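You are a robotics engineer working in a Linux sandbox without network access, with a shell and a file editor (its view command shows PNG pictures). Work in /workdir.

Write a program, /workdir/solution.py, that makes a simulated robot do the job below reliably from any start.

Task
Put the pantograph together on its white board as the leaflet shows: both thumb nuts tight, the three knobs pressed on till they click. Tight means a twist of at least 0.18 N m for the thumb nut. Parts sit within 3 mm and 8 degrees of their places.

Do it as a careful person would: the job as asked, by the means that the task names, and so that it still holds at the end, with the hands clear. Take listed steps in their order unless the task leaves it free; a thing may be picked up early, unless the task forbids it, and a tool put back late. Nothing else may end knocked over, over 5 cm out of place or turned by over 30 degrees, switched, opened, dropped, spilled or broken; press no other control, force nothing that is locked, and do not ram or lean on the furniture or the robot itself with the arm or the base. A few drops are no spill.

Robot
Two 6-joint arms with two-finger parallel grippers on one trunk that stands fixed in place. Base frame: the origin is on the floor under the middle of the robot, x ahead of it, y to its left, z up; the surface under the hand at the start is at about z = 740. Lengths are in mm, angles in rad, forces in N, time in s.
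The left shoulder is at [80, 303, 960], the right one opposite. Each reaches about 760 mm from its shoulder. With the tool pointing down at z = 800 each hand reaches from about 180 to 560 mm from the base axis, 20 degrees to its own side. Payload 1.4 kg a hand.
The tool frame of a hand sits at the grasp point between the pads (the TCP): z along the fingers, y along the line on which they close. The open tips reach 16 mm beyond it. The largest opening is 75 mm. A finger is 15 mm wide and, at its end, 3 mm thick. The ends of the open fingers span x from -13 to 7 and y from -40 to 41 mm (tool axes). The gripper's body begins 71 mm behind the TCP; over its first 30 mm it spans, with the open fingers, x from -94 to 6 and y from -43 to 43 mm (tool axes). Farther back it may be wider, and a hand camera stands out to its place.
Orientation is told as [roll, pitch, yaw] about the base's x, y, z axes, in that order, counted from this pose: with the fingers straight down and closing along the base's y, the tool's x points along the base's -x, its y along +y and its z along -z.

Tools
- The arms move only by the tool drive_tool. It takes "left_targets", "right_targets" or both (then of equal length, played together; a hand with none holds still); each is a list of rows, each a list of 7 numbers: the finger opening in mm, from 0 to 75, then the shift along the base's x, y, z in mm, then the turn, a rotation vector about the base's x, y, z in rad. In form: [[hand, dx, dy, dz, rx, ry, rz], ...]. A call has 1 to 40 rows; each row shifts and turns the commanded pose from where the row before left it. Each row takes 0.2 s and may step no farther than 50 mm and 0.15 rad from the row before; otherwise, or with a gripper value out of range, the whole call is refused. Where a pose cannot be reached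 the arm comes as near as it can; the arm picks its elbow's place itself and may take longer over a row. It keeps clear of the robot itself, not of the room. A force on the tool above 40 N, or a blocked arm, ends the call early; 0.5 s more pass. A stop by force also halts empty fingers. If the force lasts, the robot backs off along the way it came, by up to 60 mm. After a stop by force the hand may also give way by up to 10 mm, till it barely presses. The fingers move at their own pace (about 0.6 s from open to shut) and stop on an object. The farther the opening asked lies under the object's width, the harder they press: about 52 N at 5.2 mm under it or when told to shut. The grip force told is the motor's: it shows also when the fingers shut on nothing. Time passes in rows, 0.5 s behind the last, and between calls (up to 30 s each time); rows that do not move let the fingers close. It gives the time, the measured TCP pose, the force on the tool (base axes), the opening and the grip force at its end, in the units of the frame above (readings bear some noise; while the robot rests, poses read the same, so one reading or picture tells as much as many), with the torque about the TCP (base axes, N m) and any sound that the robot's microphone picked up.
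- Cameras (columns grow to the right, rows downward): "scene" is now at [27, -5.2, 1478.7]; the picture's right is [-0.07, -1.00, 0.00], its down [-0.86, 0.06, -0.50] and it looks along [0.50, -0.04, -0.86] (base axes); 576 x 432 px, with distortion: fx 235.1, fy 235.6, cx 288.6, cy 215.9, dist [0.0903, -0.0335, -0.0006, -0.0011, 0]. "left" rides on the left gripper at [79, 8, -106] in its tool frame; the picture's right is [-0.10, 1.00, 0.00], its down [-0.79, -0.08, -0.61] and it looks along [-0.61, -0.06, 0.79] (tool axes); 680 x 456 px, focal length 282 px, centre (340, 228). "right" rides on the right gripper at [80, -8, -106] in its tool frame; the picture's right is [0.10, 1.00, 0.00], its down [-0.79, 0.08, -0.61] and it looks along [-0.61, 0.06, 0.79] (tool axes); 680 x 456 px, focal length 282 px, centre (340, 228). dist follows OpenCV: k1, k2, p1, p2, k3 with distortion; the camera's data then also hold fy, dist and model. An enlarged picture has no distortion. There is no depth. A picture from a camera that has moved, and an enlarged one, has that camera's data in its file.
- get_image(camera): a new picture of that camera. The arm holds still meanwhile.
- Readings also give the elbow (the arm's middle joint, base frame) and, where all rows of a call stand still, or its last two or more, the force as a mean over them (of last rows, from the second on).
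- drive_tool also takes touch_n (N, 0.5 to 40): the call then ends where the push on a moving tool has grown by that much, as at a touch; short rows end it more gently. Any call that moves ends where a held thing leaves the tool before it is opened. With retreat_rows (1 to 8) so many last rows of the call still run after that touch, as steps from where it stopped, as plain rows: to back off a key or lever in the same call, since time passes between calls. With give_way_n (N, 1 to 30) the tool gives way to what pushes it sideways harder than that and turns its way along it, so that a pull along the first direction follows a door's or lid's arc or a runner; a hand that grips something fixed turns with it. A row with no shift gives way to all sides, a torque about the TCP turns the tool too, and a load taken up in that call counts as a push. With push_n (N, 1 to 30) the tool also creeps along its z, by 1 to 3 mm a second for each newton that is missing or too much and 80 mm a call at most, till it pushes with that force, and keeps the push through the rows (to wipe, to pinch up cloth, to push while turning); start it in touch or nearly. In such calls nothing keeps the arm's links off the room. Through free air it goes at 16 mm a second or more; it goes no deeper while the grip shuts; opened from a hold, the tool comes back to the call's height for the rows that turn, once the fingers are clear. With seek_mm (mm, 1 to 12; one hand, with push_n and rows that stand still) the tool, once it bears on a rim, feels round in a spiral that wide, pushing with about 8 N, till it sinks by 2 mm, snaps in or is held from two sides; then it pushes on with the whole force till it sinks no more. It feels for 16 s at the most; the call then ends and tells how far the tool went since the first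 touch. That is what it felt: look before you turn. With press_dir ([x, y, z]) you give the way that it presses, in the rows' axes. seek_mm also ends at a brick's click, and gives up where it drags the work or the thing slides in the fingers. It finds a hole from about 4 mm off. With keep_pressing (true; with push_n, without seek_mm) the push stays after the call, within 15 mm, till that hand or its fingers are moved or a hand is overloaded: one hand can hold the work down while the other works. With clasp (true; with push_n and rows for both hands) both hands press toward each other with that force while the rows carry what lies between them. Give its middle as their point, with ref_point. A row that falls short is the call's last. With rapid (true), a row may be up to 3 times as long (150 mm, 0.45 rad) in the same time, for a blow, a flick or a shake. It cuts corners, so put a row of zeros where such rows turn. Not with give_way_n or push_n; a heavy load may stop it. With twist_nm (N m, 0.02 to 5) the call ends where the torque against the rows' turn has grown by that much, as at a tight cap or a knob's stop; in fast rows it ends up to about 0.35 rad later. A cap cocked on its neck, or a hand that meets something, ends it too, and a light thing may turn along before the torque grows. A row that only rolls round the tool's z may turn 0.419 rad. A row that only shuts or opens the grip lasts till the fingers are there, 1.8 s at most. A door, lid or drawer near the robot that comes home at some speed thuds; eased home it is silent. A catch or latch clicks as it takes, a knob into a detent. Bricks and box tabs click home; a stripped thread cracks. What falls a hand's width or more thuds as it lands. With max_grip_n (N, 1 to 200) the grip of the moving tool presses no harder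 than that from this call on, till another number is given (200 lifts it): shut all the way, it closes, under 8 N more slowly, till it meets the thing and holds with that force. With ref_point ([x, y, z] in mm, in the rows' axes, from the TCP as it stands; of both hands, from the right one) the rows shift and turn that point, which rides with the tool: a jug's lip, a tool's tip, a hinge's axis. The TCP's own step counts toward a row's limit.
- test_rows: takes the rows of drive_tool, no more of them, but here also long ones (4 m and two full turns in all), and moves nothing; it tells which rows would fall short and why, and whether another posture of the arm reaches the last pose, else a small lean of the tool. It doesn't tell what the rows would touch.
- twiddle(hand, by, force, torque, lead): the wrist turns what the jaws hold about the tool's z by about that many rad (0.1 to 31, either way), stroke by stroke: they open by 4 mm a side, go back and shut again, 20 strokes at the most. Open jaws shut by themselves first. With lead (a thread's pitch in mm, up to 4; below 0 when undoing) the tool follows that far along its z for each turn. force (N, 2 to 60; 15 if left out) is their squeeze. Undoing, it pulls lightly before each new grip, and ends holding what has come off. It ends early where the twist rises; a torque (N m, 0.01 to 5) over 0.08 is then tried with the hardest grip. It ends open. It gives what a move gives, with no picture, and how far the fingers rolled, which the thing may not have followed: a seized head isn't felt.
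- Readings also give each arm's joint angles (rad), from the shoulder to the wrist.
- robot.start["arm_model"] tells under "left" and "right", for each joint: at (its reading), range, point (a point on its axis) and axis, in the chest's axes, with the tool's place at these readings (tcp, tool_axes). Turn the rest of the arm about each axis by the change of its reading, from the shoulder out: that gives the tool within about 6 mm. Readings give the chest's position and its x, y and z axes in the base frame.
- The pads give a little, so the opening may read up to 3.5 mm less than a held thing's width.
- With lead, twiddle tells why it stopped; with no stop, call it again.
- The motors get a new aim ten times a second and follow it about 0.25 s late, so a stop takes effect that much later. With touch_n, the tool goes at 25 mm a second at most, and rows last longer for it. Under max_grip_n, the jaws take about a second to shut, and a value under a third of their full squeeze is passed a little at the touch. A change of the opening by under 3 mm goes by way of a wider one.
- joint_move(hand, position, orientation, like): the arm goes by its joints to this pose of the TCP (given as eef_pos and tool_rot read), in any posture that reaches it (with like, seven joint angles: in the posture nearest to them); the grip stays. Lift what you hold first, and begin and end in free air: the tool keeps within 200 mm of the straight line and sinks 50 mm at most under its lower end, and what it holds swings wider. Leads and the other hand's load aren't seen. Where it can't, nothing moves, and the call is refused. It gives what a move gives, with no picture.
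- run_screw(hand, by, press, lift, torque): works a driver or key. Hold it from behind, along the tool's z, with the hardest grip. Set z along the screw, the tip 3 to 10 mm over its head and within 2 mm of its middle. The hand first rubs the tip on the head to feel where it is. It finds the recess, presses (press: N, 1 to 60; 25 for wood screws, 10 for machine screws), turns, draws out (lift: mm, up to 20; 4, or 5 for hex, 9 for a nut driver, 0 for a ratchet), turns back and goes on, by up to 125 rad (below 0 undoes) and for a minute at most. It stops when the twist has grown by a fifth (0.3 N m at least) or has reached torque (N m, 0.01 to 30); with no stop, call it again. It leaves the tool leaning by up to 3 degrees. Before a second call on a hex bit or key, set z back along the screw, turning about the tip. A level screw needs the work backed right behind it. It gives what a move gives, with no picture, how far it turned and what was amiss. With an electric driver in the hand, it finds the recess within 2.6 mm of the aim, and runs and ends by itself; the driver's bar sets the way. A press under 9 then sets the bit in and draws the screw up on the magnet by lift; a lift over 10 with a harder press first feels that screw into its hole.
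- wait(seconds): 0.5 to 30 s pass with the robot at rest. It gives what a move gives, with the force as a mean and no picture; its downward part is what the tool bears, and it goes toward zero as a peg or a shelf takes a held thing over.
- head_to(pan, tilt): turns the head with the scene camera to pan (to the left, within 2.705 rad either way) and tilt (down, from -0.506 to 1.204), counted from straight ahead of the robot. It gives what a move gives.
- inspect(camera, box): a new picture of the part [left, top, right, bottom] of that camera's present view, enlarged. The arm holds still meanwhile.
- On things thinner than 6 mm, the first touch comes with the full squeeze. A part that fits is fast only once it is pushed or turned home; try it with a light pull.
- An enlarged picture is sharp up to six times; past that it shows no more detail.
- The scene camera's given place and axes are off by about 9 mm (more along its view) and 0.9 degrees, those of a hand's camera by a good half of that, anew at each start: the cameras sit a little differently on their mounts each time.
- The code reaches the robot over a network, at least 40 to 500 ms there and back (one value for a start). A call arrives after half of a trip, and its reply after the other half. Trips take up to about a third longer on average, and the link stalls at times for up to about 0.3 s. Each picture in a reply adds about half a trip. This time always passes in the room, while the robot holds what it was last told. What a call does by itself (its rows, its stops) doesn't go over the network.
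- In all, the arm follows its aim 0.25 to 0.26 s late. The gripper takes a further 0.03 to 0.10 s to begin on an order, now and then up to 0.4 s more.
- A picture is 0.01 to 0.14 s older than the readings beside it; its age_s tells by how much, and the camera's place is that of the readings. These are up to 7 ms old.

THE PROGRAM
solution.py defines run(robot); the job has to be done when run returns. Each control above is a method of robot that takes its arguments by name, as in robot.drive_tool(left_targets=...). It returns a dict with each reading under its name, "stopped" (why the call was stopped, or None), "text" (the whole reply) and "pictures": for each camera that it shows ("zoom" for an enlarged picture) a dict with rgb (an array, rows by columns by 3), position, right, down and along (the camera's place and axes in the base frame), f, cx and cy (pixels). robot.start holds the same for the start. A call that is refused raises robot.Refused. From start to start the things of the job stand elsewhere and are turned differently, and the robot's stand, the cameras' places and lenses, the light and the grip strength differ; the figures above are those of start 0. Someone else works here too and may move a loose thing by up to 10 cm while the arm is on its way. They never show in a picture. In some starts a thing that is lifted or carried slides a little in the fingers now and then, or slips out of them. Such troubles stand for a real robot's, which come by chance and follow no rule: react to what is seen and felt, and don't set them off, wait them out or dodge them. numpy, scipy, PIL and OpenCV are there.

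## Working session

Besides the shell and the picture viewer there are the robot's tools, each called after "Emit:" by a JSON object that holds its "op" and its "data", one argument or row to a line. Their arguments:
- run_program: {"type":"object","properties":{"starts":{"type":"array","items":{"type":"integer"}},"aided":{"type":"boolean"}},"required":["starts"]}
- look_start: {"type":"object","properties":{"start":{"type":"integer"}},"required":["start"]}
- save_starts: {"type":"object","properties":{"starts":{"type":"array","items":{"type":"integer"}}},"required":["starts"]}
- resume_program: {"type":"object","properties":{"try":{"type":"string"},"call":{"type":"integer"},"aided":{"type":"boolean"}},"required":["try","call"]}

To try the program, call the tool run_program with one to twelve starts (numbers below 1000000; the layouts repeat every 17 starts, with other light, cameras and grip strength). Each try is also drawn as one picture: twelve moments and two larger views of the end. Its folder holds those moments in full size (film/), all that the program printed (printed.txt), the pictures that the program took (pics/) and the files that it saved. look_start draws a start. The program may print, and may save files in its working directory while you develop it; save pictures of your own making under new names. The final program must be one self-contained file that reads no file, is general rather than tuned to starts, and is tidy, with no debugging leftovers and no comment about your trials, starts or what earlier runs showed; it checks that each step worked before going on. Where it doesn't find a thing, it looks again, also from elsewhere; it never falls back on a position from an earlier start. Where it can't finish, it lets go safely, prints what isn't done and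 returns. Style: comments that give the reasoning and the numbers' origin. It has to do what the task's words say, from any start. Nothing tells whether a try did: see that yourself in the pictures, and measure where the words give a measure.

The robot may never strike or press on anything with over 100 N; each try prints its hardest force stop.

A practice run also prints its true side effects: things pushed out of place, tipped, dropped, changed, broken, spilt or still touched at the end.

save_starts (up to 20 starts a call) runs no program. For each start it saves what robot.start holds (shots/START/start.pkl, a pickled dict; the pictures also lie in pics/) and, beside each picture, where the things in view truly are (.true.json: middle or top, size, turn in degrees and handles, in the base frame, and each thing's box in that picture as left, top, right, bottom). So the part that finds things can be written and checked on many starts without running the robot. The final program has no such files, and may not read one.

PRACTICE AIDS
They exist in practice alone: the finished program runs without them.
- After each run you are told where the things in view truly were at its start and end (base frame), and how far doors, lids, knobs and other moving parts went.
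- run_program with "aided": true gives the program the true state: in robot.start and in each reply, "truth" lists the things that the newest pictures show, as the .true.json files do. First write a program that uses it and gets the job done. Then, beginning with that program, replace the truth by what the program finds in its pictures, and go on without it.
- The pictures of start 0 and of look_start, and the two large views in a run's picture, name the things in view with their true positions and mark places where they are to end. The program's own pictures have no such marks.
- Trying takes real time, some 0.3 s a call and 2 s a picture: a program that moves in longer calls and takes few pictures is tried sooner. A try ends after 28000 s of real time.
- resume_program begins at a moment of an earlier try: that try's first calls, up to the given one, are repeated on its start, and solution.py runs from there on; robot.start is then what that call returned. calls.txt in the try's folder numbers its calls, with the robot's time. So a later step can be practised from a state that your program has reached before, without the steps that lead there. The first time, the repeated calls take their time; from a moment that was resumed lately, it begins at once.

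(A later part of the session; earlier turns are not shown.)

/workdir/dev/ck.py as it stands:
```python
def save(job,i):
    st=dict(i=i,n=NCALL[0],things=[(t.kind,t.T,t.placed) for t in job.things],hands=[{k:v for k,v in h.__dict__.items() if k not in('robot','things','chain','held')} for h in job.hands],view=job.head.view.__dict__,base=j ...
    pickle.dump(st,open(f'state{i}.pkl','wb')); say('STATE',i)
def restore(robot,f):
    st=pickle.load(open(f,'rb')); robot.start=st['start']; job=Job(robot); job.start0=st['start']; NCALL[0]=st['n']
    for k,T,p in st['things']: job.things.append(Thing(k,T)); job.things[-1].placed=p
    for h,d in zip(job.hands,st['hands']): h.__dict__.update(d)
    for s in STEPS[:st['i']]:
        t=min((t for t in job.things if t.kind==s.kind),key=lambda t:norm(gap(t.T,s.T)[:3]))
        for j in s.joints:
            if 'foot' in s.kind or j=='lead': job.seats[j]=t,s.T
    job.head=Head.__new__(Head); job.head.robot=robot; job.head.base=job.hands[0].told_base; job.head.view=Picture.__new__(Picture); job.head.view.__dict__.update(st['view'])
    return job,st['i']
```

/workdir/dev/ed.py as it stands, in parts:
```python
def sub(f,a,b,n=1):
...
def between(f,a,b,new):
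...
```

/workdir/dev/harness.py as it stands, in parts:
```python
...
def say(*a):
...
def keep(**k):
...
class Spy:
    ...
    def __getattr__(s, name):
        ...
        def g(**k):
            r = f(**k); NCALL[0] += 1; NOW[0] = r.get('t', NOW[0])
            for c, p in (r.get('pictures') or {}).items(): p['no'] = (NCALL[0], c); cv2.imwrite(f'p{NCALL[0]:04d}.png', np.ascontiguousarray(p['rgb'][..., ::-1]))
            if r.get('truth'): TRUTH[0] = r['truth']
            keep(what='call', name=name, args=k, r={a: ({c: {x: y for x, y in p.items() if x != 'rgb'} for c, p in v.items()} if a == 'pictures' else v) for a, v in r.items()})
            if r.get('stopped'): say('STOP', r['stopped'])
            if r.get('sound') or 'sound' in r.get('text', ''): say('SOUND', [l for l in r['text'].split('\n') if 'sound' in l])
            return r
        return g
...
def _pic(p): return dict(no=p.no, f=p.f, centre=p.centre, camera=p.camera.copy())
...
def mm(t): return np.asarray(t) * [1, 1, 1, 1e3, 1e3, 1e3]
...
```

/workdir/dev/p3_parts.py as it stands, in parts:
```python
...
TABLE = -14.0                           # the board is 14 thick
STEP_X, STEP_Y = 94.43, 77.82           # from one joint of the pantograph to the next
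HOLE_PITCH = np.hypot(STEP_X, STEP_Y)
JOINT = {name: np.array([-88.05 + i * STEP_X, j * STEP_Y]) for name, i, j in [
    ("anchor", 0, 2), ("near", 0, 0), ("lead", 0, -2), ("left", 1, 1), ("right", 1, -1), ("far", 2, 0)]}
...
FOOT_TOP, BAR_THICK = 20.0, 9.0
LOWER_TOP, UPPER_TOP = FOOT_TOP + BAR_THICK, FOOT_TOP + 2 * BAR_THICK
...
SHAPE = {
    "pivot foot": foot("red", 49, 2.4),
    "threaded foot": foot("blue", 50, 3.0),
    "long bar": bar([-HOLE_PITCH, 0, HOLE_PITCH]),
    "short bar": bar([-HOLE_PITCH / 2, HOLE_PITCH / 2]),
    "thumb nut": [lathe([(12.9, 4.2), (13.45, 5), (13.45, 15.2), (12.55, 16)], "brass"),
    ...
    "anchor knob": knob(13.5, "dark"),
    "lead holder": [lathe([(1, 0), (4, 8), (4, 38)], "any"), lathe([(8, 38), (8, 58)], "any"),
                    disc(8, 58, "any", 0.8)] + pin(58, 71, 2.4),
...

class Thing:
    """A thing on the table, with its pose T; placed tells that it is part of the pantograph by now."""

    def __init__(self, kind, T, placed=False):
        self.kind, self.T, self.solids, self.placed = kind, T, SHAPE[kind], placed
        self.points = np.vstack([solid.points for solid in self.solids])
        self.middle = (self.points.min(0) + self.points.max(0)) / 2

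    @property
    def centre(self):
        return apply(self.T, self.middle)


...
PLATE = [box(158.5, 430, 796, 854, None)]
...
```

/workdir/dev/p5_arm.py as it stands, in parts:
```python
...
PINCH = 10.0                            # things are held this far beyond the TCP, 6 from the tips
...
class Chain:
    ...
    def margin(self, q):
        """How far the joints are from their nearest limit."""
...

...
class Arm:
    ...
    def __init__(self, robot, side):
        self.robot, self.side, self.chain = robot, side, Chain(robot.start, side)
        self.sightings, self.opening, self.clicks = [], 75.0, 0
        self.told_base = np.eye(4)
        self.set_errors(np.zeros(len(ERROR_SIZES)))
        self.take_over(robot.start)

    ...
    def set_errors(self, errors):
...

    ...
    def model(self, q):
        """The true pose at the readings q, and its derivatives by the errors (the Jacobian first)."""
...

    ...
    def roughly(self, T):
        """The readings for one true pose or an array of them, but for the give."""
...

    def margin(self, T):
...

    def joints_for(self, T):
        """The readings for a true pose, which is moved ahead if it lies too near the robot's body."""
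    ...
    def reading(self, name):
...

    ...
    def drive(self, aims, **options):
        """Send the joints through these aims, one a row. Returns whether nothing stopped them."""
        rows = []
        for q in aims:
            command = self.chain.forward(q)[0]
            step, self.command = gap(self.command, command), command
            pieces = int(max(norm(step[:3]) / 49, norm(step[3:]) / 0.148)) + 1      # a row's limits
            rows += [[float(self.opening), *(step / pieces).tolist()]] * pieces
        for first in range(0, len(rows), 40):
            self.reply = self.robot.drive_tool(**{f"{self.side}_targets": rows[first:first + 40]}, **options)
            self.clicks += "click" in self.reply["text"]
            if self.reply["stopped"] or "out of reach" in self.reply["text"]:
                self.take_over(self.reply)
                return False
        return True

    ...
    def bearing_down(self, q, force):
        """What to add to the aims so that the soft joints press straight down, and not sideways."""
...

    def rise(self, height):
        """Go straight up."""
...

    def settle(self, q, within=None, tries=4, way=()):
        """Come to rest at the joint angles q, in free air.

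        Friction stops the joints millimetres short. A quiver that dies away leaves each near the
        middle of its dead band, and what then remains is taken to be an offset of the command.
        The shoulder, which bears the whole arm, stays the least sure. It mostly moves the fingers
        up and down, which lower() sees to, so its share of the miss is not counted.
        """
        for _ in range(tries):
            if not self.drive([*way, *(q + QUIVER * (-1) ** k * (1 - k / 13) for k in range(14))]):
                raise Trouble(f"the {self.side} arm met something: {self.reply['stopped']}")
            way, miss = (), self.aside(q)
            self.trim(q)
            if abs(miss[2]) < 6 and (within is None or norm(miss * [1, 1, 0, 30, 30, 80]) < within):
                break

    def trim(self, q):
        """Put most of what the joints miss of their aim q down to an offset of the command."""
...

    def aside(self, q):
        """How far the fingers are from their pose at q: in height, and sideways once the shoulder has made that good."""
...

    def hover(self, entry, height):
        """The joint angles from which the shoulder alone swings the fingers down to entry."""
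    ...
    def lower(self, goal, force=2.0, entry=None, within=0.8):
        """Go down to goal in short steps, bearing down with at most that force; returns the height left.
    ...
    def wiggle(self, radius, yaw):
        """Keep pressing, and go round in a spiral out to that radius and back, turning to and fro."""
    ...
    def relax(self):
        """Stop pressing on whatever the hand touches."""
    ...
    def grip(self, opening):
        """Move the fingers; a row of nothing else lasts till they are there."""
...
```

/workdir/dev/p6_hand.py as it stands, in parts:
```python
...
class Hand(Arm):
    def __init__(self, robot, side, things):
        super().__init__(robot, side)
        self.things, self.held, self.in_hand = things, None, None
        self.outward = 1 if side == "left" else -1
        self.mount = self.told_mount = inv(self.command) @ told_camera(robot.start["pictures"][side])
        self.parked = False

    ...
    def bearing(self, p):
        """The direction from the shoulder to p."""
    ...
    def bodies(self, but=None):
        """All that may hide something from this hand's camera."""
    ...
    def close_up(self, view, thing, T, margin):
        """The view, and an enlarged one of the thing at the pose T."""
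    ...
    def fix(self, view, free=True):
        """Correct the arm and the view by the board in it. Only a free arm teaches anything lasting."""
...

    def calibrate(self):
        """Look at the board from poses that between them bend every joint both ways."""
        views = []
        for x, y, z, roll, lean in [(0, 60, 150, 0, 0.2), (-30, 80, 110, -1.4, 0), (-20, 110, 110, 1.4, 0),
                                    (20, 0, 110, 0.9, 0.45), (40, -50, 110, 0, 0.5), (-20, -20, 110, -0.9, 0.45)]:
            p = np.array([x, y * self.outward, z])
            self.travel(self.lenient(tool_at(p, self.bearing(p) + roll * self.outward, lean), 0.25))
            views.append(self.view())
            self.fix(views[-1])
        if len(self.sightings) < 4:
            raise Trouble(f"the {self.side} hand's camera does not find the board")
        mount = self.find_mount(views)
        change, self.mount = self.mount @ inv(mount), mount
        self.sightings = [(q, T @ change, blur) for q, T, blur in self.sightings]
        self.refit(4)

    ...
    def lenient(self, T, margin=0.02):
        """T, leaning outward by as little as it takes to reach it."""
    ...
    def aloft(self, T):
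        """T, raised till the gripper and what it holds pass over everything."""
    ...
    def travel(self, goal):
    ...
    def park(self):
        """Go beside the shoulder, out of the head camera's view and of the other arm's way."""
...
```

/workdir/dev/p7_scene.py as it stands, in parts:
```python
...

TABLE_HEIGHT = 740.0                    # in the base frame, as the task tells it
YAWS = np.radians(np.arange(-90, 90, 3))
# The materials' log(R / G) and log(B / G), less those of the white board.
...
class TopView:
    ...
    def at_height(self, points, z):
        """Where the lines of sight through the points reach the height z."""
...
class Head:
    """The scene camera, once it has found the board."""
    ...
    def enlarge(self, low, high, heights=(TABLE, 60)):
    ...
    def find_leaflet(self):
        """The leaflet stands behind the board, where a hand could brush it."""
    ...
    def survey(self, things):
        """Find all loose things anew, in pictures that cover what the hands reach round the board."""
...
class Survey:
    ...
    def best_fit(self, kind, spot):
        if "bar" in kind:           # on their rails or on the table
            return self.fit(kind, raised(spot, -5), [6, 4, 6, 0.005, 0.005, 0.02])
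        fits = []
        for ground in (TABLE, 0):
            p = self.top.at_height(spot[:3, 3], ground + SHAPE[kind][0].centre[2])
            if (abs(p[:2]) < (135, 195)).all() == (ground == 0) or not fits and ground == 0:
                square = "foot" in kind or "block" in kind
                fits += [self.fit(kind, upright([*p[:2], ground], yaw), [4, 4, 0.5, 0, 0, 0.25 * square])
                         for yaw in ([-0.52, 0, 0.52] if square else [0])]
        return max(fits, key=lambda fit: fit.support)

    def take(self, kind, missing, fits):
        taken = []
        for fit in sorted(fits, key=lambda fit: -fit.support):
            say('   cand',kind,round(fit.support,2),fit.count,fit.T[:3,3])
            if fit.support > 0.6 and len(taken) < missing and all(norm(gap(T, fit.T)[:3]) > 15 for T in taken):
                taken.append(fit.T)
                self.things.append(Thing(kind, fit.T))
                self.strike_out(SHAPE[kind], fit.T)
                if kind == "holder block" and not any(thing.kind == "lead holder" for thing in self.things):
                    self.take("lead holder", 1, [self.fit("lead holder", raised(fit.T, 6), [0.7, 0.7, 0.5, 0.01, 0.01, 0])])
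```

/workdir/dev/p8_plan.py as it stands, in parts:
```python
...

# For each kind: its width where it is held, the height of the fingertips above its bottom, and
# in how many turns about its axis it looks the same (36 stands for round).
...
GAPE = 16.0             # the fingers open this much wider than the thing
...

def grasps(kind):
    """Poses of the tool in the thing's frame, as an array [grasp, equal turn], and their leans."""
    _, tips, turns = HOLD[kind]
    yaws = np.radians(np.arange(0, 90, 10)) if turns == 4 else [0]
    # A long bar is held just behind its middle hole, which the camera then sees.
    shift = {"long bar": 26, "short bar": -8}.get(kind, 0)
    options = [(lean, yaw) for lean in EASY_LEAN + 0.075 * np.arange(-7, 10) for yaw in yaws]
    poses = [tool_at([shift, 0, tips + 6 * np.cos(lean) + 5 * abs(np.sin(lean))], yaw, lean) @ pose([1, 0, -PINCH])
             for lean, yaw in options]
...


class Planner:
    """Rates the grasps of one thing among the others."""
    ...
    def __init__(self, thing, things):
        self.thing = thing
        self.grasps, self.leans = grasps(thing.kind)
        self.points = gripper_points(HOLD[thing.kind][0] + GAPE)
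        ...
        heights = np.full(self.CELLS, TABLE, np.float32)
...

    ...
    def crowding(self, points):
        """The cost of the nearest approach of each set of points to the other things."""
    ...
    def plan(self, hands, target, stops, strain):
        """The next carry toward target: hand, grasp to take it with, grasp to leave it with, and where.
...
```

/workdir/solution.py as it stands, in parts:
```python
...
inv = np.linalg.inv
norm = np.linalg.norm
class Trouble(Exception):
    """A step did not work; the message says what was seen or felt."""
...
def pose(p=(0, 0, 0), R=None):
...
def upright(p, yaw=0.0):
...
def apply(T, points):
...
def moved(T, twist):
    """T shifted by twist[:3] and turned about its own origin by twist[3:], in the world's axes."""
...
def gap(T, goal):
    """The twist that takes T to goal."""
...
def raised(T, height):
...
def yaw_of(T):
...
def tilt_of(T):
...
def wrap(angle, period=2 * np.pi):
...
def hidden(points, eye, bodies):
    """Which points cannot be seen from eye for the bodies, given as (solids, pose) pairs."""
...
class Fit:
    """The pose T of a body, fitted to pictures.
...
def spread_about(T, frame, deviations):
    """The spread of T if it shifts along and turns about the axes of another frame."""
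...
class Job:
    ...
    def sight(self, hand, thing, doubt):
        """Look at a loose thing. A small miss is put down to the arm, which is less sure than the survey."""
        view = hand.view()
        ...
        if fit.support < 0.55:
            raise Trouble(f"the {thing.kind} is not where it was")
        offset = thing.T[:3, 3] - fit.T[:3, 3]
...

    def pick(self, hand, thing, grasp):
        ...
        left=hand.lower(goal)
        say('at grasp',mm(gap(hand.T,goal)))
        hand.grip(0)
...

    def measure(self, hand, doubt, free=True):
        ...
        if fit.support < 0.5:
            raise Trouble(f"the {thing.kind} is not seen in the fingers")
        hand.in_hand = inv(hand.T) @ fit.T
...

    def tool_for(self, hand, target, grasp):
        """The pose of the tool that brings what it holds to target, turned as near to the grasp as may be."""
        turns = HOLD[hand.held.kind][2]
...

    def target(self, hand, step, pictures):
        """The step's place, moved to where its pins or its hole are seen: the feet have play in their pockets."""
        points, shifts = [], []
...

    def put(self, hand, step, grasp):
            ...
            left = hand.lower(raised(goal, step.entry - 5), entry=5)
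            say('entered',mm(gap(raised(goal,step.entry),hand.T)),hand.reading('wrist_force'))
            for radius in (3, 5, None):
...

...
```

View /tmp/m1.png

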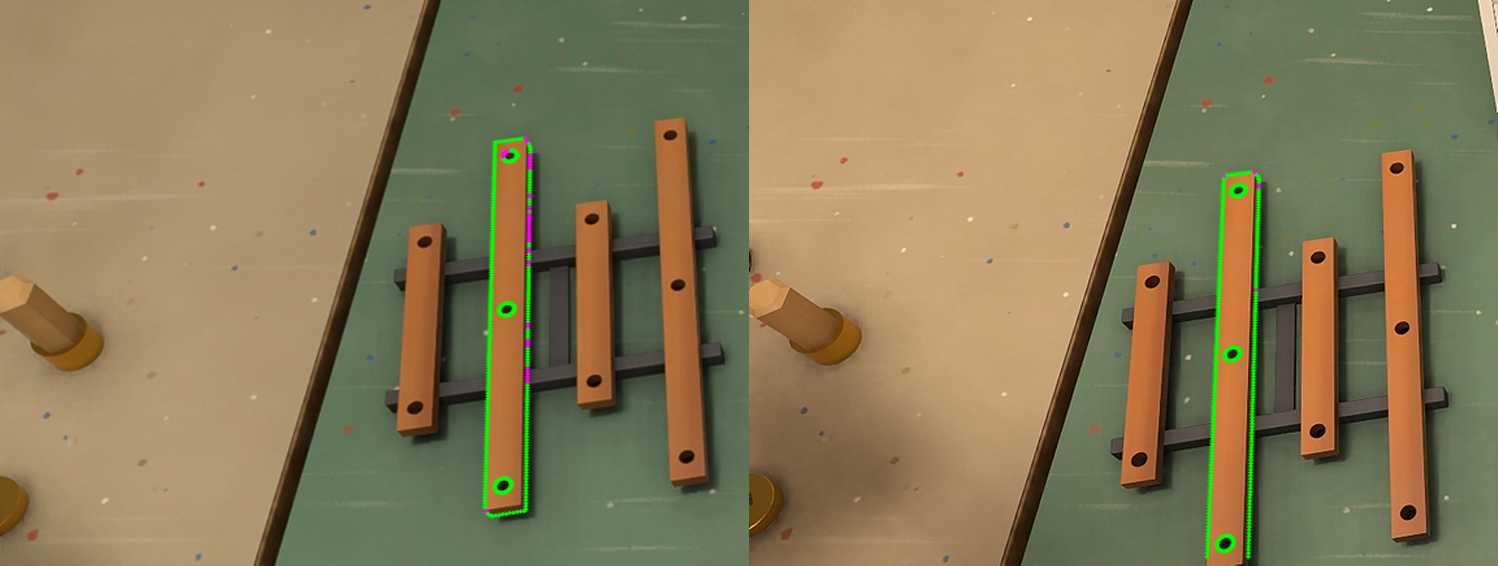

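```bash
cd /workdir/dev; cat > a.py <<'E'
from ed import *
sub('p7_scene.py','''        if "bar" in kind:           # on their rails or on the table
            return self.fit(kind, raised(spot, -5), [6, 4, 6, 0.005, 0.005, 0.02])
        fits = []
        for ground in (TABLE, 0):
            p = self.top.at_height(spot[:3, 3], ground + SHAPE[kind][0].centre[2])
            if (abs(p[:2]) < (135, 195)).all() == (ground == 0) or not fits and ground == 0:
                square = "foot" in kind or "block" in kind
                fits += [self.fit(kind, upright([*p[:2], ground], yaw), [4, 4, 0.5, 0, 0, 0.25 * square])
                         for yaw in ([-0.52, 0, 0.52] if square else [0])]
        return max(fits, key=lambda fit: fit.support)
''','''        grounds, yaws, turn = [0 if (abs(spot[:2, 3]) < (135, 195)).all() else TABLE], [0], 0
        if "bar" in kind:
            grounds, yaws, turn = [RAILS] + grounds, [yaw_of(spot)], 0.02
        elif "foot" in kind or "block" in kind:
            yaws, turn = [-0.52, 0, 0.52], 0.25
        places = [(*self.top.at_height(spot[:3, 3], z + SHAPE[kind][0].centre[2])[:2], z) for z in grounds]
        fits = [self.fit(kind, upright(p, yaw), [4, 4, 0.5, 0, 0, turn]) for p in places for yaw in yaws]
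        return max(fits, key=lambda fit: fit.support)
''')
sub('p7_scene.py',"            say('   cand',kind,round(fit.support,2),fit.count,fit.T[:3,3])\n",'')
sub('p7_scene.py',"        taken = []\n","        taken = []\n        say('   cand',kind,[(round(float(f.support),2),*f.T[:3,3].round().tolist()) for f in fits if f.support>.45])\n")
sub('p3_parts.py','STEP_X, STEP_Y =','RAILS = TABLE + 12                      # the top of the rest on which the bars lie\nSTEP_X, STEP_Y =')
sub('p5_arm.py','''            self.clicks += "click" in self.reply["text"]
''','''            self.clicks += any(sound in str(self.reply.get("heard")) for sound in ("click", "snap"))
''')
sub('p5_arm.py','''        self.told_base = np.eye(4)
''','''        self.told_base = pose([-400, 0, TABLE - TABLE_HEIGHT])       # any frame on the table does till the board is found
''')
sub('p7_scene.py','TABLE_HEIGHT = 740.0                    # in the base frame, as the task tells it\n','')
sub('p3_parts.py','RAILS =','TABLE_HEIGHT = 740.0                    # the same in the base frame, as the task tells it\nRAILS =')
sub('p5_arm.py','''                raise Trouble(f"the {self.side} arm met something: {self.reply['stopped']}")''','''                raise Trouble(self.reply["stopped"] or f"the {self.side} arm came too near the robot's body")''')
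sub('harness.py',"""if r.get('sound') or 'sound' in r.get('text', ''): say('SOUND', [l for l in r['text'].split('\\n') if 'sound' in l])""","""if r.get('heard'): say('SOUND', name, r['heard'])
            if 'out of reach' in r['text']: say('SHORT', r['text'].split('out of reach')[1].split('\\n')[0][35:])""")
E
python3 a.py
cat > p9_job.py <<'E'
# ---------------------------------------------------------------------------------------------
# Handling one thing
# ---------------------------------------------------------------------------------------------

THREAD_PITCH = 1.25     # the posts are M8
TIGHT = 0.45            # N m: twice the 0.18 that is asked, and the wrist's friction, which shows in the reading


class Worker(Hand):
    """A hand that picks things up, fits them, presses and turns them."""

    def sees(self, thing, T):
        """Whether the thing is clear of the robot's plate for the camera of a tool at T."""
        return not hidden(thing.T[None, :3, 3], (T @ self.mount)[:3, 3], [(PLATE, pose([12, 0, 0]) @ self.base)])[0]

    def sight(self, thing, doubt):
        """Look at a loose thing. A small miss is put down to the arm, which is less sure than the survey."""
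        yaw = 0 if thing.turns == ROUND else 0.25 * doubt / thing.points[:, 0].max()
        fit = Fit(self.close_up(self.view(), thing, thing.T, 3 * doubt), thing.solids, thing.T,
                  [doubt, doubt, 0.6 * doubt, 0.004, 0.004, yaw], self.bodies(thing))
        miss = gap(thing.T, fit.T)
        say('sight',thing.kind,round(fit.support,2),fit.count,mm(miss))
        if fit.support < 0.55 or norm(miss[:3]) > 4 * doubt:
            raise Trouble(f"the {thing.kind} is not where it was")
        self.drift -= miss[:3]
        thing.T = moved(thing.T, miss * [0, 0, 0, 0, 0, 1])

    def pick(self, thing, grasp):
        width, tips = HOLD[thing.kind]
        self.opening = width + GAPE
        look = self.lenient(self.aloft(thing.T @ grasp @ pose([0, 0, -40])))
        while not self.sees(thing, look):
            look = pose([10, 0, 0]) @ look
        self.travel(look)
        # Steel is hard to tell from afar, so the lead holder is first found by its block.
        blocks = [other for other in self.things if "block" in other.kind and norm(gap(other.T, thing.T)[:2]) < 5]
        self.sight((blocks + [thing])[0], 6)
        clear = thing.points[:, 2].max() - tips + 12
        self.shift(self.joints_for(raised(thing.T @ grasp, clear)), 1.5)
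        if self.sees(thing, self.T):
            self.sight(thing, 2)
        above = self.joints_for(raised(thing.T @ grasp, clear))
        if norm(self.aside(above)[:2]) > 2.5:
            self.shift(above, 1.5)
        left = self.lower(thing.T @ grasp)
        say('at grasp',mm(gap(thing.T@grasp,self.T)))
        if left > 4:
            raise Trouble(f"the fingers stopped {left:.0f} mm too high at the {thing.kind}")
        self.grip(0)
        if not width - 5 < self.width < width + 2:
            raise Trouble(f"the fingers closed to {self.width} mm on the {thing.kind}")
        self.held, self.in_hand, self.source = thing, inv(self.T) @ thing.T, (thing.T, grasp)
        self.in_hand[1, 3] = 0      # the fingers have centred it
        self.rise(50 if blocks else 20)

    def measure(self, free=True):
        """See how the thing lies in the fingers, in which it may slide at any time. Returns the pictures."""
        thing, view = self.held, self.view()
        self.fix(view, free)
        T = self.T @ self.in_hand
        pictures, fits = self.close_up(view, thing, T, 16), []
        for doubt in (1.5, 5):
            spread = spread_about(T, self.T @ pose([0, 0, PINCH]), [doubt, 0.6, doubt, 0.015, 0.02 * doubt, 0.008])
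            if "foot" in thing.kind:    # held by its round pin, it can also spin
                spread = np.c_[spread, np.r_[0, 0, 0, T[:3, 2] * 0.05 * doubt]]
            fits.append(Fit(pictures, thing.solids, T, spread, self.bodies(thing)))
            if fits[-1].support > 0.8:
                break
        fit = max(fits, key=lambda fit: fit.support + 0.08 * (fit is fits[0]))
        say('measure',[round(float(f.support),2) for f in fits],fit.count,mm(gap(self.in_hand,inv(self.T)@fit.T)),self.width)
        if fit.support < 0.45:
            raise Trouble(f"the {thing.kind} is not seen in the fingers")
        self.in_hand = inv(self.T) @ fit.T
        return pictures

    def tool_for(self, target, grasp):
        """The pose of the tool that brings what it holds to target, turned as near to the grasp as may be."""
        off = yaw_of(grasp @ self.in_hand)
        if self.held.turns != ROUND:
            off -= wrap(off, 2 * np.pi / self.held.turns)
        return target @ upright([0, 0, 0], off) @ inv(self.in_hand)

    def target(self, step, seats, pictures):
        """The step's place, moved to where its pins or its hole are seen: the feet have play in their pockets."""
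        points, shifts = [], []
        for joint in [joint for joint in step.joints if joint in seats or joint == "anchor"]:
            points.append(np.r_[JOINT[joint], step.T[2, 3] + step.entry])
            shifts.append(np.zeros(3))
            if joint in seats:
                seat, home = seats[joint]
                spread = [0.7, 0.7, 0.2, 0.004, 0.004, 0.5 / seat.points[:, 0].max()]
                fit = Fit(pictures, seat.solids, seat.T, spread, self.bodies(seat))
                seat.T = fit.T if fit.support > 0.5 else seat.T
                shifts[-1] = apply(seat.T @ inv(home), points[-1]) - points[-1]
                say('  seat',joint,round(fit.support,2),fit.count,shifts[-1])
        if not points:
            return step.T
        arms = points - np.mean(points, 0)
        yaw = np.cross(arms, shifts)[:, 2].sum() / ((arms ** 2).sum() + 1)
        shift = np.mean(shifts, 0) + np.cross([0, 0, yaw], step.T[:3, 3] - np.mean(points, 0))
        return moved(step.T, np.r_[shift[:2], 0, 0, 0, yaw])

    def put(self, step, grasp, seats):
        """Line the thing up over its pins or its hole and lower it; if it catches, feel round, or try anew."""
        self.travel(self.model(self.hover(raised(self.tool_for(step.T, grasp), step.entry), 19))[0])
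        for _ in range(4):
            for allowed in (0, 0.9, 1.1, 1.3):
                goal = self.tool_for(self.target(step, seats, self.measure()), grasp)
                above = self.hover(raised(goal, step.entry), 11)
                say('aside',mm(self.aside(above)))
                if norm(self.aside(above)[:2]) < allowed:
                    break
                self.shift(above, 0.7)
            self.lower(raised(goal, step.entry - 5), entry=5)
            for radius in (0, 3, 5):
                if radius:
                    self.wiggle(radius, 0.006 * radius)
                self.lower(raised(goal, step.slack - 1), force=3)
                self.measure(free=False)
                left = gap(step.T, self.T @ self.in_hand)[2]
                say('sits',radius,mm(gap(step.T, self.T @ self.in_hand)),self.reading('wrist_force'))
                if left < step.slack + 2:
                    return
            self.relax()
            self.rise(step.entry - left + 19)
        raise Trouble(f"the {step.kind} stays {left:.0f} mm above its place")

    def set_down(self, place, grasp):
        self.travel(self.lenient(raised(self.tool_for(place, grasp), 50 if self.held.kind == "lead holder" else 14)))
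        self.fix(self.view())
        self.lower(self.lenient(raised(self.tool_for(place, grasp), -2)))
        self.release()

    def release(self):
        self.relax()
        self.held.T, self.held = self.T @ self.in_hand, None
        self.grip(self.width + GAPE)
        self.rise(30)

    def look_at(self, thing, T):
        """Fit a thing that should be at about the pose T on the board; returns how far it is off."""
        view = self.view()
        self.fix(view)
        tilt = 0.25 / thing.points[:, 0].max()
        fit = Fit(self.close_up(view, thing, T, 10), thing.solids, T,
                  [1.5, 1.5, 2.5, tilt, tilt, 0 if thing.turns == ROUND else 0.03], self.bodies(thing))
        say('check',thing.kind,round(fit.support,2),fit.count,mm(gap(T,fit.T)))
        if fit.support < 0.5:
            raise Trouble(f"the {thing.kind} is not seen where it was put")
        thing.T = fit.T

    def press(self, clicks):
        """Push the knob in the fingers down, ever harder, till one more click than these is heard."""
        q = self.q
        for force in range(8, 25, 4):       # it takes about 5 N, and friction swallows 3
            self.drive(np.linspace(self.aim, q + self.bearing_down(q, force), 4)[1:])
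            say('press',force,self.reading('wrist_force'),self.clicks-clicks)
            if self.clicks > clicks:
                return
        print(f"No click was heard from the {self.held.kind}, pressed with {force} N.")

    def sweep(self, planner, grasp):
        """The widest run of yaws through which this grasp can turn the planner's nut clockwise."""
        p = planner.thing.T[:3, 3]
        yaws = self.bearing(p) + np.linspace(1.75, -1.75, 26)
        tools = np.array([upright(p, yaw) @ grasp for yaw in yaws])
        able = (self.margin(raised(tools, 25)) > 0.12) & (self.roughly(tools)[:, 2] > 0.65)
        able &= planner.crowding(np.array([apply(tool, planner.points) for tool in tools])) < np.inf
        run = max(np.split(np.arange(len(yaws)), np.flatnonzero(np.diff(able)) + 1), key=lambda run: able[run].sum())
        return yaws[run[able[run]]]

    def swing(self, p, grasp, yaws, force=0.0, **options):
        """Turn the grasp about the upright through p. The wrist's own axis lies beside the fingers."""
        aims = [self.joints_for(upright(p, yaw) @ grasp) for yaw in yaws]
        return self.drive([aim + self.bearing_down(aim, force) for aim in aims], **options)

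    def stroke(self, nut, grasp, yaws):
        """Grip the nut, turn it and let go; returns whether it got tight.

        The hand bears down all the while, so that the foot stays in the pocket that keeps it from turning.
        """
        p, tight = nut.T[:3, 3], False
        self.lower(upright(p, yaws[0]) @ grasp, within=1.5)
        g=gap(upright(p, yaws[0]) @ grasp,self.T)[:3]
        self.grip(0)
        if abs(self.width - HOLD[nut.kind][0] + 1.5) > 3.5:
            raise Trouble(f"the fingers closed to {self.width} mm on the nut")
        if not self.swing(p, grasp, yaws[1:], 3, twist_nm=0.2):
            yaw = yaws.mean() + wrap(yaw_of(self.T @ inv(grasp)) - yaws.mean())
            M=[round(yaw-yaws[0],2)]
            while yaw > yaws[-1] - 0.1 and not tight and not self.lost():
                self.swing(p, grasp, [yaw - 0.03, yaw - 0.06], 3)
                yaw, tight = yaw - 0.06, self.reading("moment")[2] > TIGHT
                M.append(self.reading('moment')[2])
            say('  twist',np.array(M)*100,(self.q-self.aim)*1e3)
        say('stroke',g,(self.T@inv(grasp))[:3,3]-p,self.reading('moment')*100,self.reading('wrist_force'),self.width)
        self.relax()
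        self.grip(HOLD[nut.kind][0] + GAPE)
        return tight

    def lost(self):
        return self.width < 2

    def tighten(self, nut, step, grasp, yaws):
        self.opening = HOLD[nut.kind][0] + GAPE
        self.travel(raised(upright(nut.T[:3, 3], yaws[0]) @ grasp, 25))
        self.look_at(nut, upright(nut.T[:3, 3]))
        self.shift(self.joints_for(raised(upright(nut.T[:3, 3], yaws[0]) @ grasp, 20)), 1.5)
        advance = THREAD_PITCH * np.ptp(yaws) / (2 * np.pi)
        for count in range(int(gap(step.T, nut.T)[2] / advance) + 8):
            if self.stroke(nut, grasp, yaws):
                self.rise(30)
                self.look_at(nut, upright(nut.T[:3, 3]))
                if gap(step.T, nut.T)[2] > 2:
                    raise Trouble("the nut went stiff above the bar")
                return
            nut.T = raised(nut.T, -advance)
            self.swing(nut.T[:3, 3] + [0, 0, 7], grasp, yaws[::-1])
            self.trim(self.aim)
            if count % 4 == 0:
                self.look_at(nut, upright(nut.T[:3, 3]))
                say('nut z',gap(step.T, nut.T)[:3])
        raise Trouble("the nut turns and turns without getting tight")


E
cat > pa_job.py <<'E'
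# ---------------------------------------------------------------------------------------------
# The job
# ---------------------------------------------------------------------------------------------

class Step:
    """One part of the leaflet: its joints, its height there, and the height at which it meets them.

    It slides down to slack above its place; the rest takes turning or pressing.
    """

    def __init__(self, kind, joints, z, meets, slack=0.0):
        self.kind, self.joints, self.entry, self.slack = kind, joints.split(), meets - z, slack
        first, last = JOINT[self.joints[0]], JOINT[self.joints[-1]]
        self.T = upright([*(first + last) / 2, z], np.arctan2(*(last - first)[::-1]))
        self.name = f"{kind} ({', '.join(self.joints)})"

    def holds(self, thing, slack):
        """Whether the thing sits in this place, within a little less than the task's 3 mm and 8 degrees."""
        miss = gap(self.T, thing.T)[:3]
        miss[2] -= np.clip(miss[2], 0, slack)
        yaw = 0 if thing.turns == ROUND else wrap(yaw_of(thing.T) - yaw_of(self.T), 2 * np.pi / thing.turns)
        return norm(miss) < 2.9 and np.hypot(tilt_of(thing.T), yaw) < 0.12


STEPS = [Step("pivot foot", "far", 0, 5.6), Step("pivot foot", "near", 0, 5.6),
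         Step("threaded foot", "left", 0, 5.6), Step("threaded foot", "right", 0, 5.6),
         Step("long bar", "anchor left far", FOOT_TOP, 49.5), Step("short bar", "near right", FOOT_TOP, 49.5),
         Step("short bar", "near left", LOWER_TOP, 49.5), Step("long bar", "lead right far", LOWER_TOP, 49.5),
         Step("thumb nut", "left", UPPER_TOP, 50, 7.5), Step("thumb nut", "right", UPPER_TOP, 50, 7.5),
         Step("anchor knob", "anchor", LOWER_TOP, 40, 3), Step("pivot knob", "far", UPPER_TOP, 49, 3),
         Step("pivot knob", "near", UPPER_TOP, 49, 3),
         Step("lead holder", "lead", 0, UPPER_TOP), Step("ring weight", "lead", 58, 71)]


class Job:
    def __init__(self, robot):
        self.robot, self.things, self.seats, self.head = robot, [], {}, None
        self.hands = [Worker(robot, side, self.things) for side in ("left", "right")]

    def make_way(self, hand=None):
        for other in self.hands:
            if other is not hand:
                other.park()

    def prepare(self):
        self.make_way()
        self.head = Head(self.robot)
        self.things.append(self.head.find_leaflet())
        self.head.survey(self.things)
        for hand in self.hands:
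            self.make_way(hand)
            hand.calibrate(self.head.base)

    def let_go(self):
        """Put back what a hand still holds, and take both hands out of the way."""
        for hand in self.hands:
            if hand.held and not hand.lost():
                hand.set_down(*hand.source)
            hand.held = None
            if not hand.parked:
                hand.relax()
                hand.grip(max(hand.opening, min(hand.width + GAPE, 75)))
        self.make_way()

    def insist(self, action, *arguments):
        """Do something; after any trouble clear the hands, look at everything again and try anew."""
        for tries_left in range(5, -1, -1):
            try:
                return action(*arguments)
            except Trouble as trouble:
                say('TROUBLE',trouble)
                if not tries_left:
                    raise
                print(f"Looking again: {trouble}.")
                self.let_go()
                self.head.survey(self.things)

    def fetch(self, step, thing):
        """Bring the thing to its place, by way of a stop if no one grasp does for both ends. Returns the hand."""
        stops = [upright([x, y, 0]) for x, y in [(6, 0), (-100, -75), (-100, 70), (-50, -160), (60, -140), (60, 140)]]
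        if "bar" in step.kind:
            stops = [upright([6 - 0.77 * s, 0.64 * s, LOWER_TOP], yaw_of(step.T)) for s in (0, 13, 26)]
        while True:
            hand, first, last, place = Planner(thing, self.things).plan(self.hands, step.T, stops, 1)
            say('PLAN',step.name,hand.side,thing.T[:3,3],place[:3,3],round(np.arcsin((first[:3,2]@np.cross(first[:3,1],[0,0,1]))),2),hand.roughly(thing.T@first)[[2,5]],hand.roughly(place@last)[[2,5]])
            self.make_way(hand)
            hand.pick(thing, first)
            if place is step.T:
                hand.put(step, last, self.seats)
                return hand
            hand.set_down(place, last)
            hand.look_at(thing, upright([*thing.T[:2, 3], place[2, 3]], yaw_of(thing.T)))
            stops = []

    def place(self, step):
        loose = [thing for thing in self.things if thing.kind == step.kind and not thing.placed]
        if not loose:
            raise Trouble(f"no loose {step.kind} is to be seen")
        thing = min(loose, key=lambda thing: norm(thing.centre - step.T[:3, 3]))
        clicks = {hand: hand.clicks for hand in self.hands}
        hand = self.fetch(step, thing)
        if "knob" in step.kind:
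            hand.press(clicks[hand])
        hand.release()
        slack = step.slack if "nut" in step.kind else 0
        hand.look_at(thing, raised(step.T, slack))
        if not step.holds(thing, slack):
            raise Trouble(f"the {step.kind} is seen {norm(gap(step.T, thing.T)[:3]):.0f} mm off its place, or askew")
        thing.placed = True
        return thing

    def tighten(self, step, nut):
        """Tighten a nut with the hand and the lean that give the longest strokes."""
        planner, options = Planner(nut, self.things), []
        for hand in self.hands:
            for grasp, lean in zip(planner.grasps[:, 0], planner.leans):
                if 0.2 < lean < 0.55:
                    yaws = hand.sweep(planner, grasp)
                    options.append((len(yaws) - 12 * lean - 2 * hand.parked, hand, grasp, yaws))
        _, hand, grasp, yaws = max(options, key=itemgetter(0))
        say('TIGHTEN',hand.side,round(np.arccos(-grasp[2,2]),2),len(yaws))
        if len(yaws) < 5:
            raise Trouble("no hand has room to turn the nut")
        self.make_way(hand)
        hand.tighten(nut, step, grasp, yaws)

    def do(self, step):
        thing = self.insist(self.place, step)
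        if "nut" in step.kind:
            self.insist(self.tighten, step, thing)
        for joint in step.joints:
            if "foot" in step.kind or joint == "lead":
                self.seats[joint] = thing, step.T


def run(robot):
    job, remaining = Job(robot), list(STEPS)
    try:
        job.prepare()
        while remaining:
            save(job,len(STEPS)-len(remaining))
            job.do(remaining[0])
            remaining.pop(0)
        print("The pantograph is put together.")
    except (Trouble, robot.Refused) as trouble:
        say('GIVE UP',trouble)
        print(f"Stopped: {trouble}. Not done: {'; '.join(step.name for step in remaining)}.")
    job.let_go()
    final(job)

E
cat > a.py <<'E'
from ed import *
between('p8_plan.py','# For each kind','GAPE =','''# For each kind: its width where it is held, and the height of the fingertips above its bottom.
HOLD = {"pivot foot": (8, 24), "threaded foot": (8, 24), "long bar": (20, 1), "short bar": (20, 1),
        "thumb nut": (27, 3.5), "pivot knob": (20, 4), "anchor knob": (27, 4), "lead holder": (16, 42),
        "ring weight": (26, 1.5)}
''')
sub('p8_plan.py','def grasps(kind):','def grasps(thing):')
sub('p8_plan.py','    _, tips, turns = HOLD[kind]\n','    kind, turns, tips = thing.kind, thing.turns, HOLD[thing.kind][1]\n')
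sub('p8_plan.py','grasps(thing.kind)','grasps(thing)')
sub('p3_parts.py','''        self.middle =''','''        self.turns = 2 if "bar" in kind else 4 if "foot" in kind or "block" in kind else ROUND
        self.middle =''')
sub('p3_parts.py','''

class Thing:''','''ROUND = 36              # a thing looks the same in so many turns about its axis; this stands for any


class Thing:''')
sub('p6_hand.py','''    def calibrate(self):
        """Look at the board from poses that between them bend every joint both ways."""
        views = []
''','''    def calibrate(self, base):
        """Look at the board from poses that between them bend every joint both ways."""
        self.told_base, views = base, []
        self.set_errors(self.errors)
''')
sub('p6_hand.py','self.things, self.held, self.in_hand = things, None, None','self.things, self.held, self.in_hand, self.source = things, None, None, None')
sub('ck.py',"if k not in('robot','things','chain','held')}","if k not in('robot','things','chain','held')}")
sub('ck.py','start=job.start0','start=job.robot.start')
sub('ck.py'," job.start0=st['start'];",'')
E
python3 a.py
cat >> ck.py <<'E'
def final(job):
    if job.head:
        for lo,hi in(((-140,-200),(140,200)),((-140,-200),(40,20)),((-140,-20),(140,200))):
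            p=job.head.enlarge(lo,hi); keep(what='final',pic=_pic(p),truth=TRUTH[0],base=job.head.base)
RESUME=None
_run0=run
def run(robot):
    if not RESUME: return _run0(robot)
    job,i0=restore(robot,RESUME)
    for i in ORDER or range(i0,len(STEPS)):
        save(job,i); job.do(STEPS[i])
    job.let_go(); final(job)
E
cat > mk.sh <<'E'
#!/bin/bash
# usage: mk.sh ["python lines"]
cd /workdir/dev; (cat p[1-9a-f]_*.py ck.py; echo "$1"; cat harness.py) > ../solution.py; python3 -c "import ast;ast.parse(open('../solution.py').read())"; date
E
chmod +x mk.sh; ./mk.sh "RESUME='/workdir/runs/011_start0/state8.pkl'; ORDER=[13,14,8]"
```

```text
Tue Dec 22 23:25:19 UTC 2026
```

Emit:
{"op": "resume_program", "data": {
  "try": "011_start0",
  "call": 355,
  "aided": true
}}

```text
start 0: the program ran to its end; ended at 1097 s after 219 calls; force stops 0; side effects: none; picture: runs/016_start0/film.png
truly, at the start (base frame, mm): threaded foot middle [333.0, -417.0, 765.0], turned -76.0 degrees; threaded foot middle [484.0, -352.0, 765.0], turned 39.0 degrees; pivot foot middle [342.0, -471.0, 765.0], turned 64.0 degrees; pivot foot middle [449.0, -406.0, 765.0], turned 64.0 degrees; long bar middle [509.0, 238.0, 756.0], turned 10.0 degrees; short bar middle [500.0, 289.0, 756.0], turned 10.0 degrees; long bar middle [492.0, 340.0, 756.0], turned 10.0 degrees; short bar middle [483.0, 392.0, 756.0], turned 10.0 degrees; lead holder middle [574.0, -387.0, 782.0], turned -99.0 degrees; ring weight middle [302.0, -356.0, 745.0], turned 57.0 degrees; thumb nut middle [681.0, -420.0, 748.0], turned 154.0 degrees; thumb nut middle [410.0, -461.0, 748.0], turned 54.0 degrees; pivot knob middle [292.0, -287.0, 749.0], turned -11.0 degrees; pivot knob middle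 [401.0, -357.0, 749.0], turned 10.0 degrees; anchor knob middle [393.0, -406.0, 749.0], turned -72.0 degrees; bar rest middle [496.0, 315.0, 746.0], turned -80.0 degrees
truly, at the end (base frame, mm): threaded foot middle [453.0, -138.0, 779.0], turned 0.0 degrees; threaded foot middle [453.0, 17.0, 779.0], turned 87.0 degrees; pivot foot middle [358.0, -59.0, 779.0], turned 180.0 degrees; pivot foot middle [547.0, -60.0, 779.0], turned 90.0 degrees; long bar middle [453.0, 18.0, 779.0], turned -39.0 degrees; short bar middle [406.0, -99.0, 778.0], turned -40.0 degrees; long bar middle [454.0, -138.0, 788.0], turned -140.0 degrees; short bar middle [405.0, -21.0, 788.0], turned 39.0 degrees; lead holder middle [361.0, -218.0, 789.0], turned -68.0 degrees; ring weight middle [362.0, -223.0, 816.0], turned 142.0 degrees; thumb nut middle [681.0, -420.0, 748.0], turned 154.0 degrees; thumb nut middle [453.0, 17.0, 800.0], turned 20.0 degrees; pivot knob middle [292.0, -287.0, 749.0], turned -11.0 degrees; pivot knob middle [401.0, -357.0, 749.0], turned 10.0 degrees; anchor knob middle [393.0, -406.0, 749.0], turned -72.0 degrees; brass collar middle [367.0, 620.0, 744.0], turned 63.0 degrees
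```

```bash
cd /workdir/runs; cut -c1-150 016_start0/log.txt | head -90
```

```text
[355 0s] STATE 13
[355 0s] PLAN lead holder (lead) right [ 127. -327.   -8.] [ -88.  -155.6    0. ] 0.22 [ 1.  -0.1] [ 2.2 -0.1]
[358 683s] sight holder block 0.94 229 [ 0.7 -3.6  1.  -5.5 -0.3  4.5]
[361 687s] sight lead holder 0.83 348 [ 1.   1.6 -0.4 -3.2 -0.3 -0. ]
[367 696s] at grasp [-1.9 -0.8 -3.2  1.5  3.2  0.2]
[372 708s] measure [0.84] 331 [ 0.9  0.2  1.4 -0.4 -8.4  0.1] 14.8
[372 708s]   seat lead 0.87 279 [ 0.4  1.2 -0.4]
[372 708s] aside [ -0.8  -1.6   7.4   9.  -15.8  -0.2]
[378 722s] measure [0.8, 0.8] 332 [-0.2  0.1  0.1 -0.5 -1.2  0.2] 14.8
[378 722s]   seat lead 0.98 248 [ 0.4  1.2 -0.5]
[378 722s] aside [ 0.6  2.2 -0.7  3.  -3.6 -1.1]
[383 733s] measure [0.83] 332 [ 0.1 -0.1 -0.   1.2  2.3  0.1] 14.8
[383 733s]   seat lead 0.93 259 [ 0.5  1.3 -0.8]
[383 733s] aside [ 0.5 -0.7  1.5 -2.5  5.1 -0.6]
[394 746s] measure [0.78, 0.79] 271 [ 0.4 -0.2 -0.3  3.4  3.7 -0. ] 14.8
[394 746s] sits 0 [   -0.5    -0.3    -0.7    -9.1    -0.9 -1227.1] [-0.7 -0.9  0.6]
[399 751s] check lead holder 0.81 389 [  0.    0.4  -1.2  12.  -10.2   0. ]
[399 751s] STATE 14
[399 751s] PLAN ring weight (lead) right [-145. -296.  -14.] [ -88.  -155.6   58. ] 0.22 [2.6 0.8] [ 2.2 -0.1]
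[402 759s] sight ring weight 0.97 468 [ 0.2 -2.5  0.3 -3.2 -1.5 -0. ]
[405 764s] sight ring weight 0.97 468 [-1.   0.1 -0.1 -3.7 -0.2  0. ]
[408 768s] at grasp [ 0.9  0.7  0.6 -1.9 -2.8  1.9]
[413 779s] measure [0.95] 352 [-0.2  0.   0.5  1.9 -4.3 -0.2] 24.8
[413 779s]   seat lead 0.8 353 [-0.8 -0.5 -1.1]
[413 779s] aside [ 2.6  0.3  7.5  4.9 -6.8 -3. ]
[418 790s] measure [0.95] 352 [-0.   0.   0.1 -0.1 -0.8 -0. ] 24.8
[418 790s]   seat lead 0.79 354 [-0.8 -0.4 -1.1]
[418 790s] aside [-0.   0.6 -0.1  0.9  0.3 -1.7]
[429 800s] measure [0.94] 314 [ 0.1 -0.  -0.1 -0.1  0.6 -0.1] 24.8
[429 800s] sits 0 [  -0.2    0.2   -1.    -2.6   -4.7 2439.1] [0.2 0.4 1.1]
[434 806s] check ring weight 0.88 433 [-0.1  0.2 -1.1  8.9 -5.5  0. ]
[434 806s] STATE 8
[434 806s] PLAN thumb nut (left) right [ -37. -401.  -14.] [ 6.4 77.8 38. ] 0.22 [ 1.9 -0. ] [ 1.1 -0. ]
[437 812s] sight thumb nut 0.81 464 [-0.6 -2.1  1.2  0.1  2.7 -0. ]
[440 816s] sight thumb nut 0.91 466 [-0.1 -0.6  0.1 -0.9  4.   0. ]
[444 822s] at grasp [ 1.8  0.6 -0.3 -3.8 -5.2  2.6]
[449 833s] measure [0.97] 391 [-0.4 -0.1  1.1  6.6  2.8 -0.7] 25.6
[449 833s]   seat left 0.82 105 [ 0.7 -0.5  0.1]
[449 833s] aside [-0.2 -0.9  3.6 -6.3 -4.3 -2.5]
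[453 841s] measure [0.96] 391 [-0.1 -0.   0.1 -0.1 -0.8 -0.2] 25.6
[453 841s]   seat left 0.77 88 [ 1.  -0.4  0.1]
[453 841s] aside [-0.9  0.2 -0.5  1.  -2.2  1.4]
[456 845s] measure [0.97] 391 [-0.   0.  -0.  -0.4 -0.1 -0.3] 25.6
[456 845s]   seat left 0.81 104 [ 0.7 -0.4  0.1]
[456 845s] aside [ 0.7  0.3 -0.3  1.6 -1.2  0.6]
[464 852s] measure [0.96] 395 [ 0.2 -0.  -0.3 -0.1 -2.8 -0.1] 25.6
[464 852s] sits 0 [  -0.6   -1.2    7.9    5.3    4.6 2092.1] [0.9 1.  2.4]
[469 858s] check thumb nut 0.86 466 [ -1.2  -1.8   1.5 -12.7  16.    0. ]
[469 858s] TIGHTEN right 0.22 26
[472 866s] check thumb nut 0.83 466 [  1.5   1.4  -1.   -5.3 -13.3   0. ]
[482 893s] stroke [0.6 0.8 0.1] [ 1.  -0.1 -2.5] [ 1. -1.  2.] [-3.3 -3.5  1.3] 25.6
[489 902s] check thumb nut 0.84 468 [  0.5   0.4   0.2  -8.8 -11.5   0. ]
[489 902s] nut z [0.8 0.  7.4]
[494 914s] stroke [ 0.5 -0.4 -1. ] [-1.1  1.4 -5.9] [ 1. -6.  7.] [-1.6 -0.1 -0.4] 25.6
[501 931s] stroke [ 0.9 -0.1  1.3] [-0.2  1.3 -1.1] [-3.  5.  3.] [ 0.  -1.   2.8] 25.9
[507 948s] stroke [-1.4 -0.6  1.1] [-0.1  0.5 -0.6] [2. 1. 3.] [-2.3 -1.4  2. ] 25.6
[513 964s] stroke [-1.5 -1.5 -0.1] [ 1.   1.4 -1.6] [0. 3. 7.] [1.8 1.3 5.7] 25.9
[518 972s] check thumb nut 0.81 468 [  0.    0.    0.   -8.6 -10.3   0. ]
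[518 972s] nut z [0.8 0.1 4.6]
[521 981s] stroke [-0.3 -1.3 -0.5] [ 0.1  1.9 -2.5] [0. 7. 8.] [ 0.1 -0.1  2.4] 25.6
[527 997s] stroke [-0.9 -0.4  1. ] [-0.1  1.4 -0.4] [ 3. -1.  4.] [-1.7 -1.1  2.4] 25.6
[533 1013s] stroke [-1.  -0.6 -1. ] [-0.2  1.3 -2.5] [6. 0. 7.] [-1.2 -0.8  1. ] 25.9
[539 1030s] stroke [0.  0.3 0.8] [-0.3  0.1 -1.4] [-1.  0.  6.] [-2.5 -1.7  2.4] 25.2
[544 1038s] check thumb nut 0.73 468 [  0.3   0.1   0.1 -11.2  -7.9   0. ]
[544 1038s] nut z [1.1 0.1 2. ]
[548 1047s] stroke [0.3 0.5 0.6] [-0.   0.8 -0.9] [-6.  1.  6.] [-2.6 -0.3  2.7] 25.9
[554 1064s] stroke [-2.1 -2.5 -3.1] [-0.7  1.5 -3.9] [ 3. -3.  8.] [ 0.3 -0.8  1. ] 25.6
[561 1081s] STOP stopped in row 13 (right hand): the torque grew by the amount asked; the commanded pose is now the measured one
[563 1083s]   twist [-150.   19.   57.] [  0.9 -16.3  -2.5  -5.6 -16.6 -84.6]
[563 1083s] stroke [-1.  -2.  -1.9] [-0.8 -1.1 -2.5] [ 4. 11. 57.] [ 0.5 -0.4  0.7] 25.9
[568 1088s] check thumb nut 0.56 466 [-1.8 -1.2 -0.1  2.6  1.1  0. ]
[574 1096s] real 783.6322357654572 cpu 9.116955728
```

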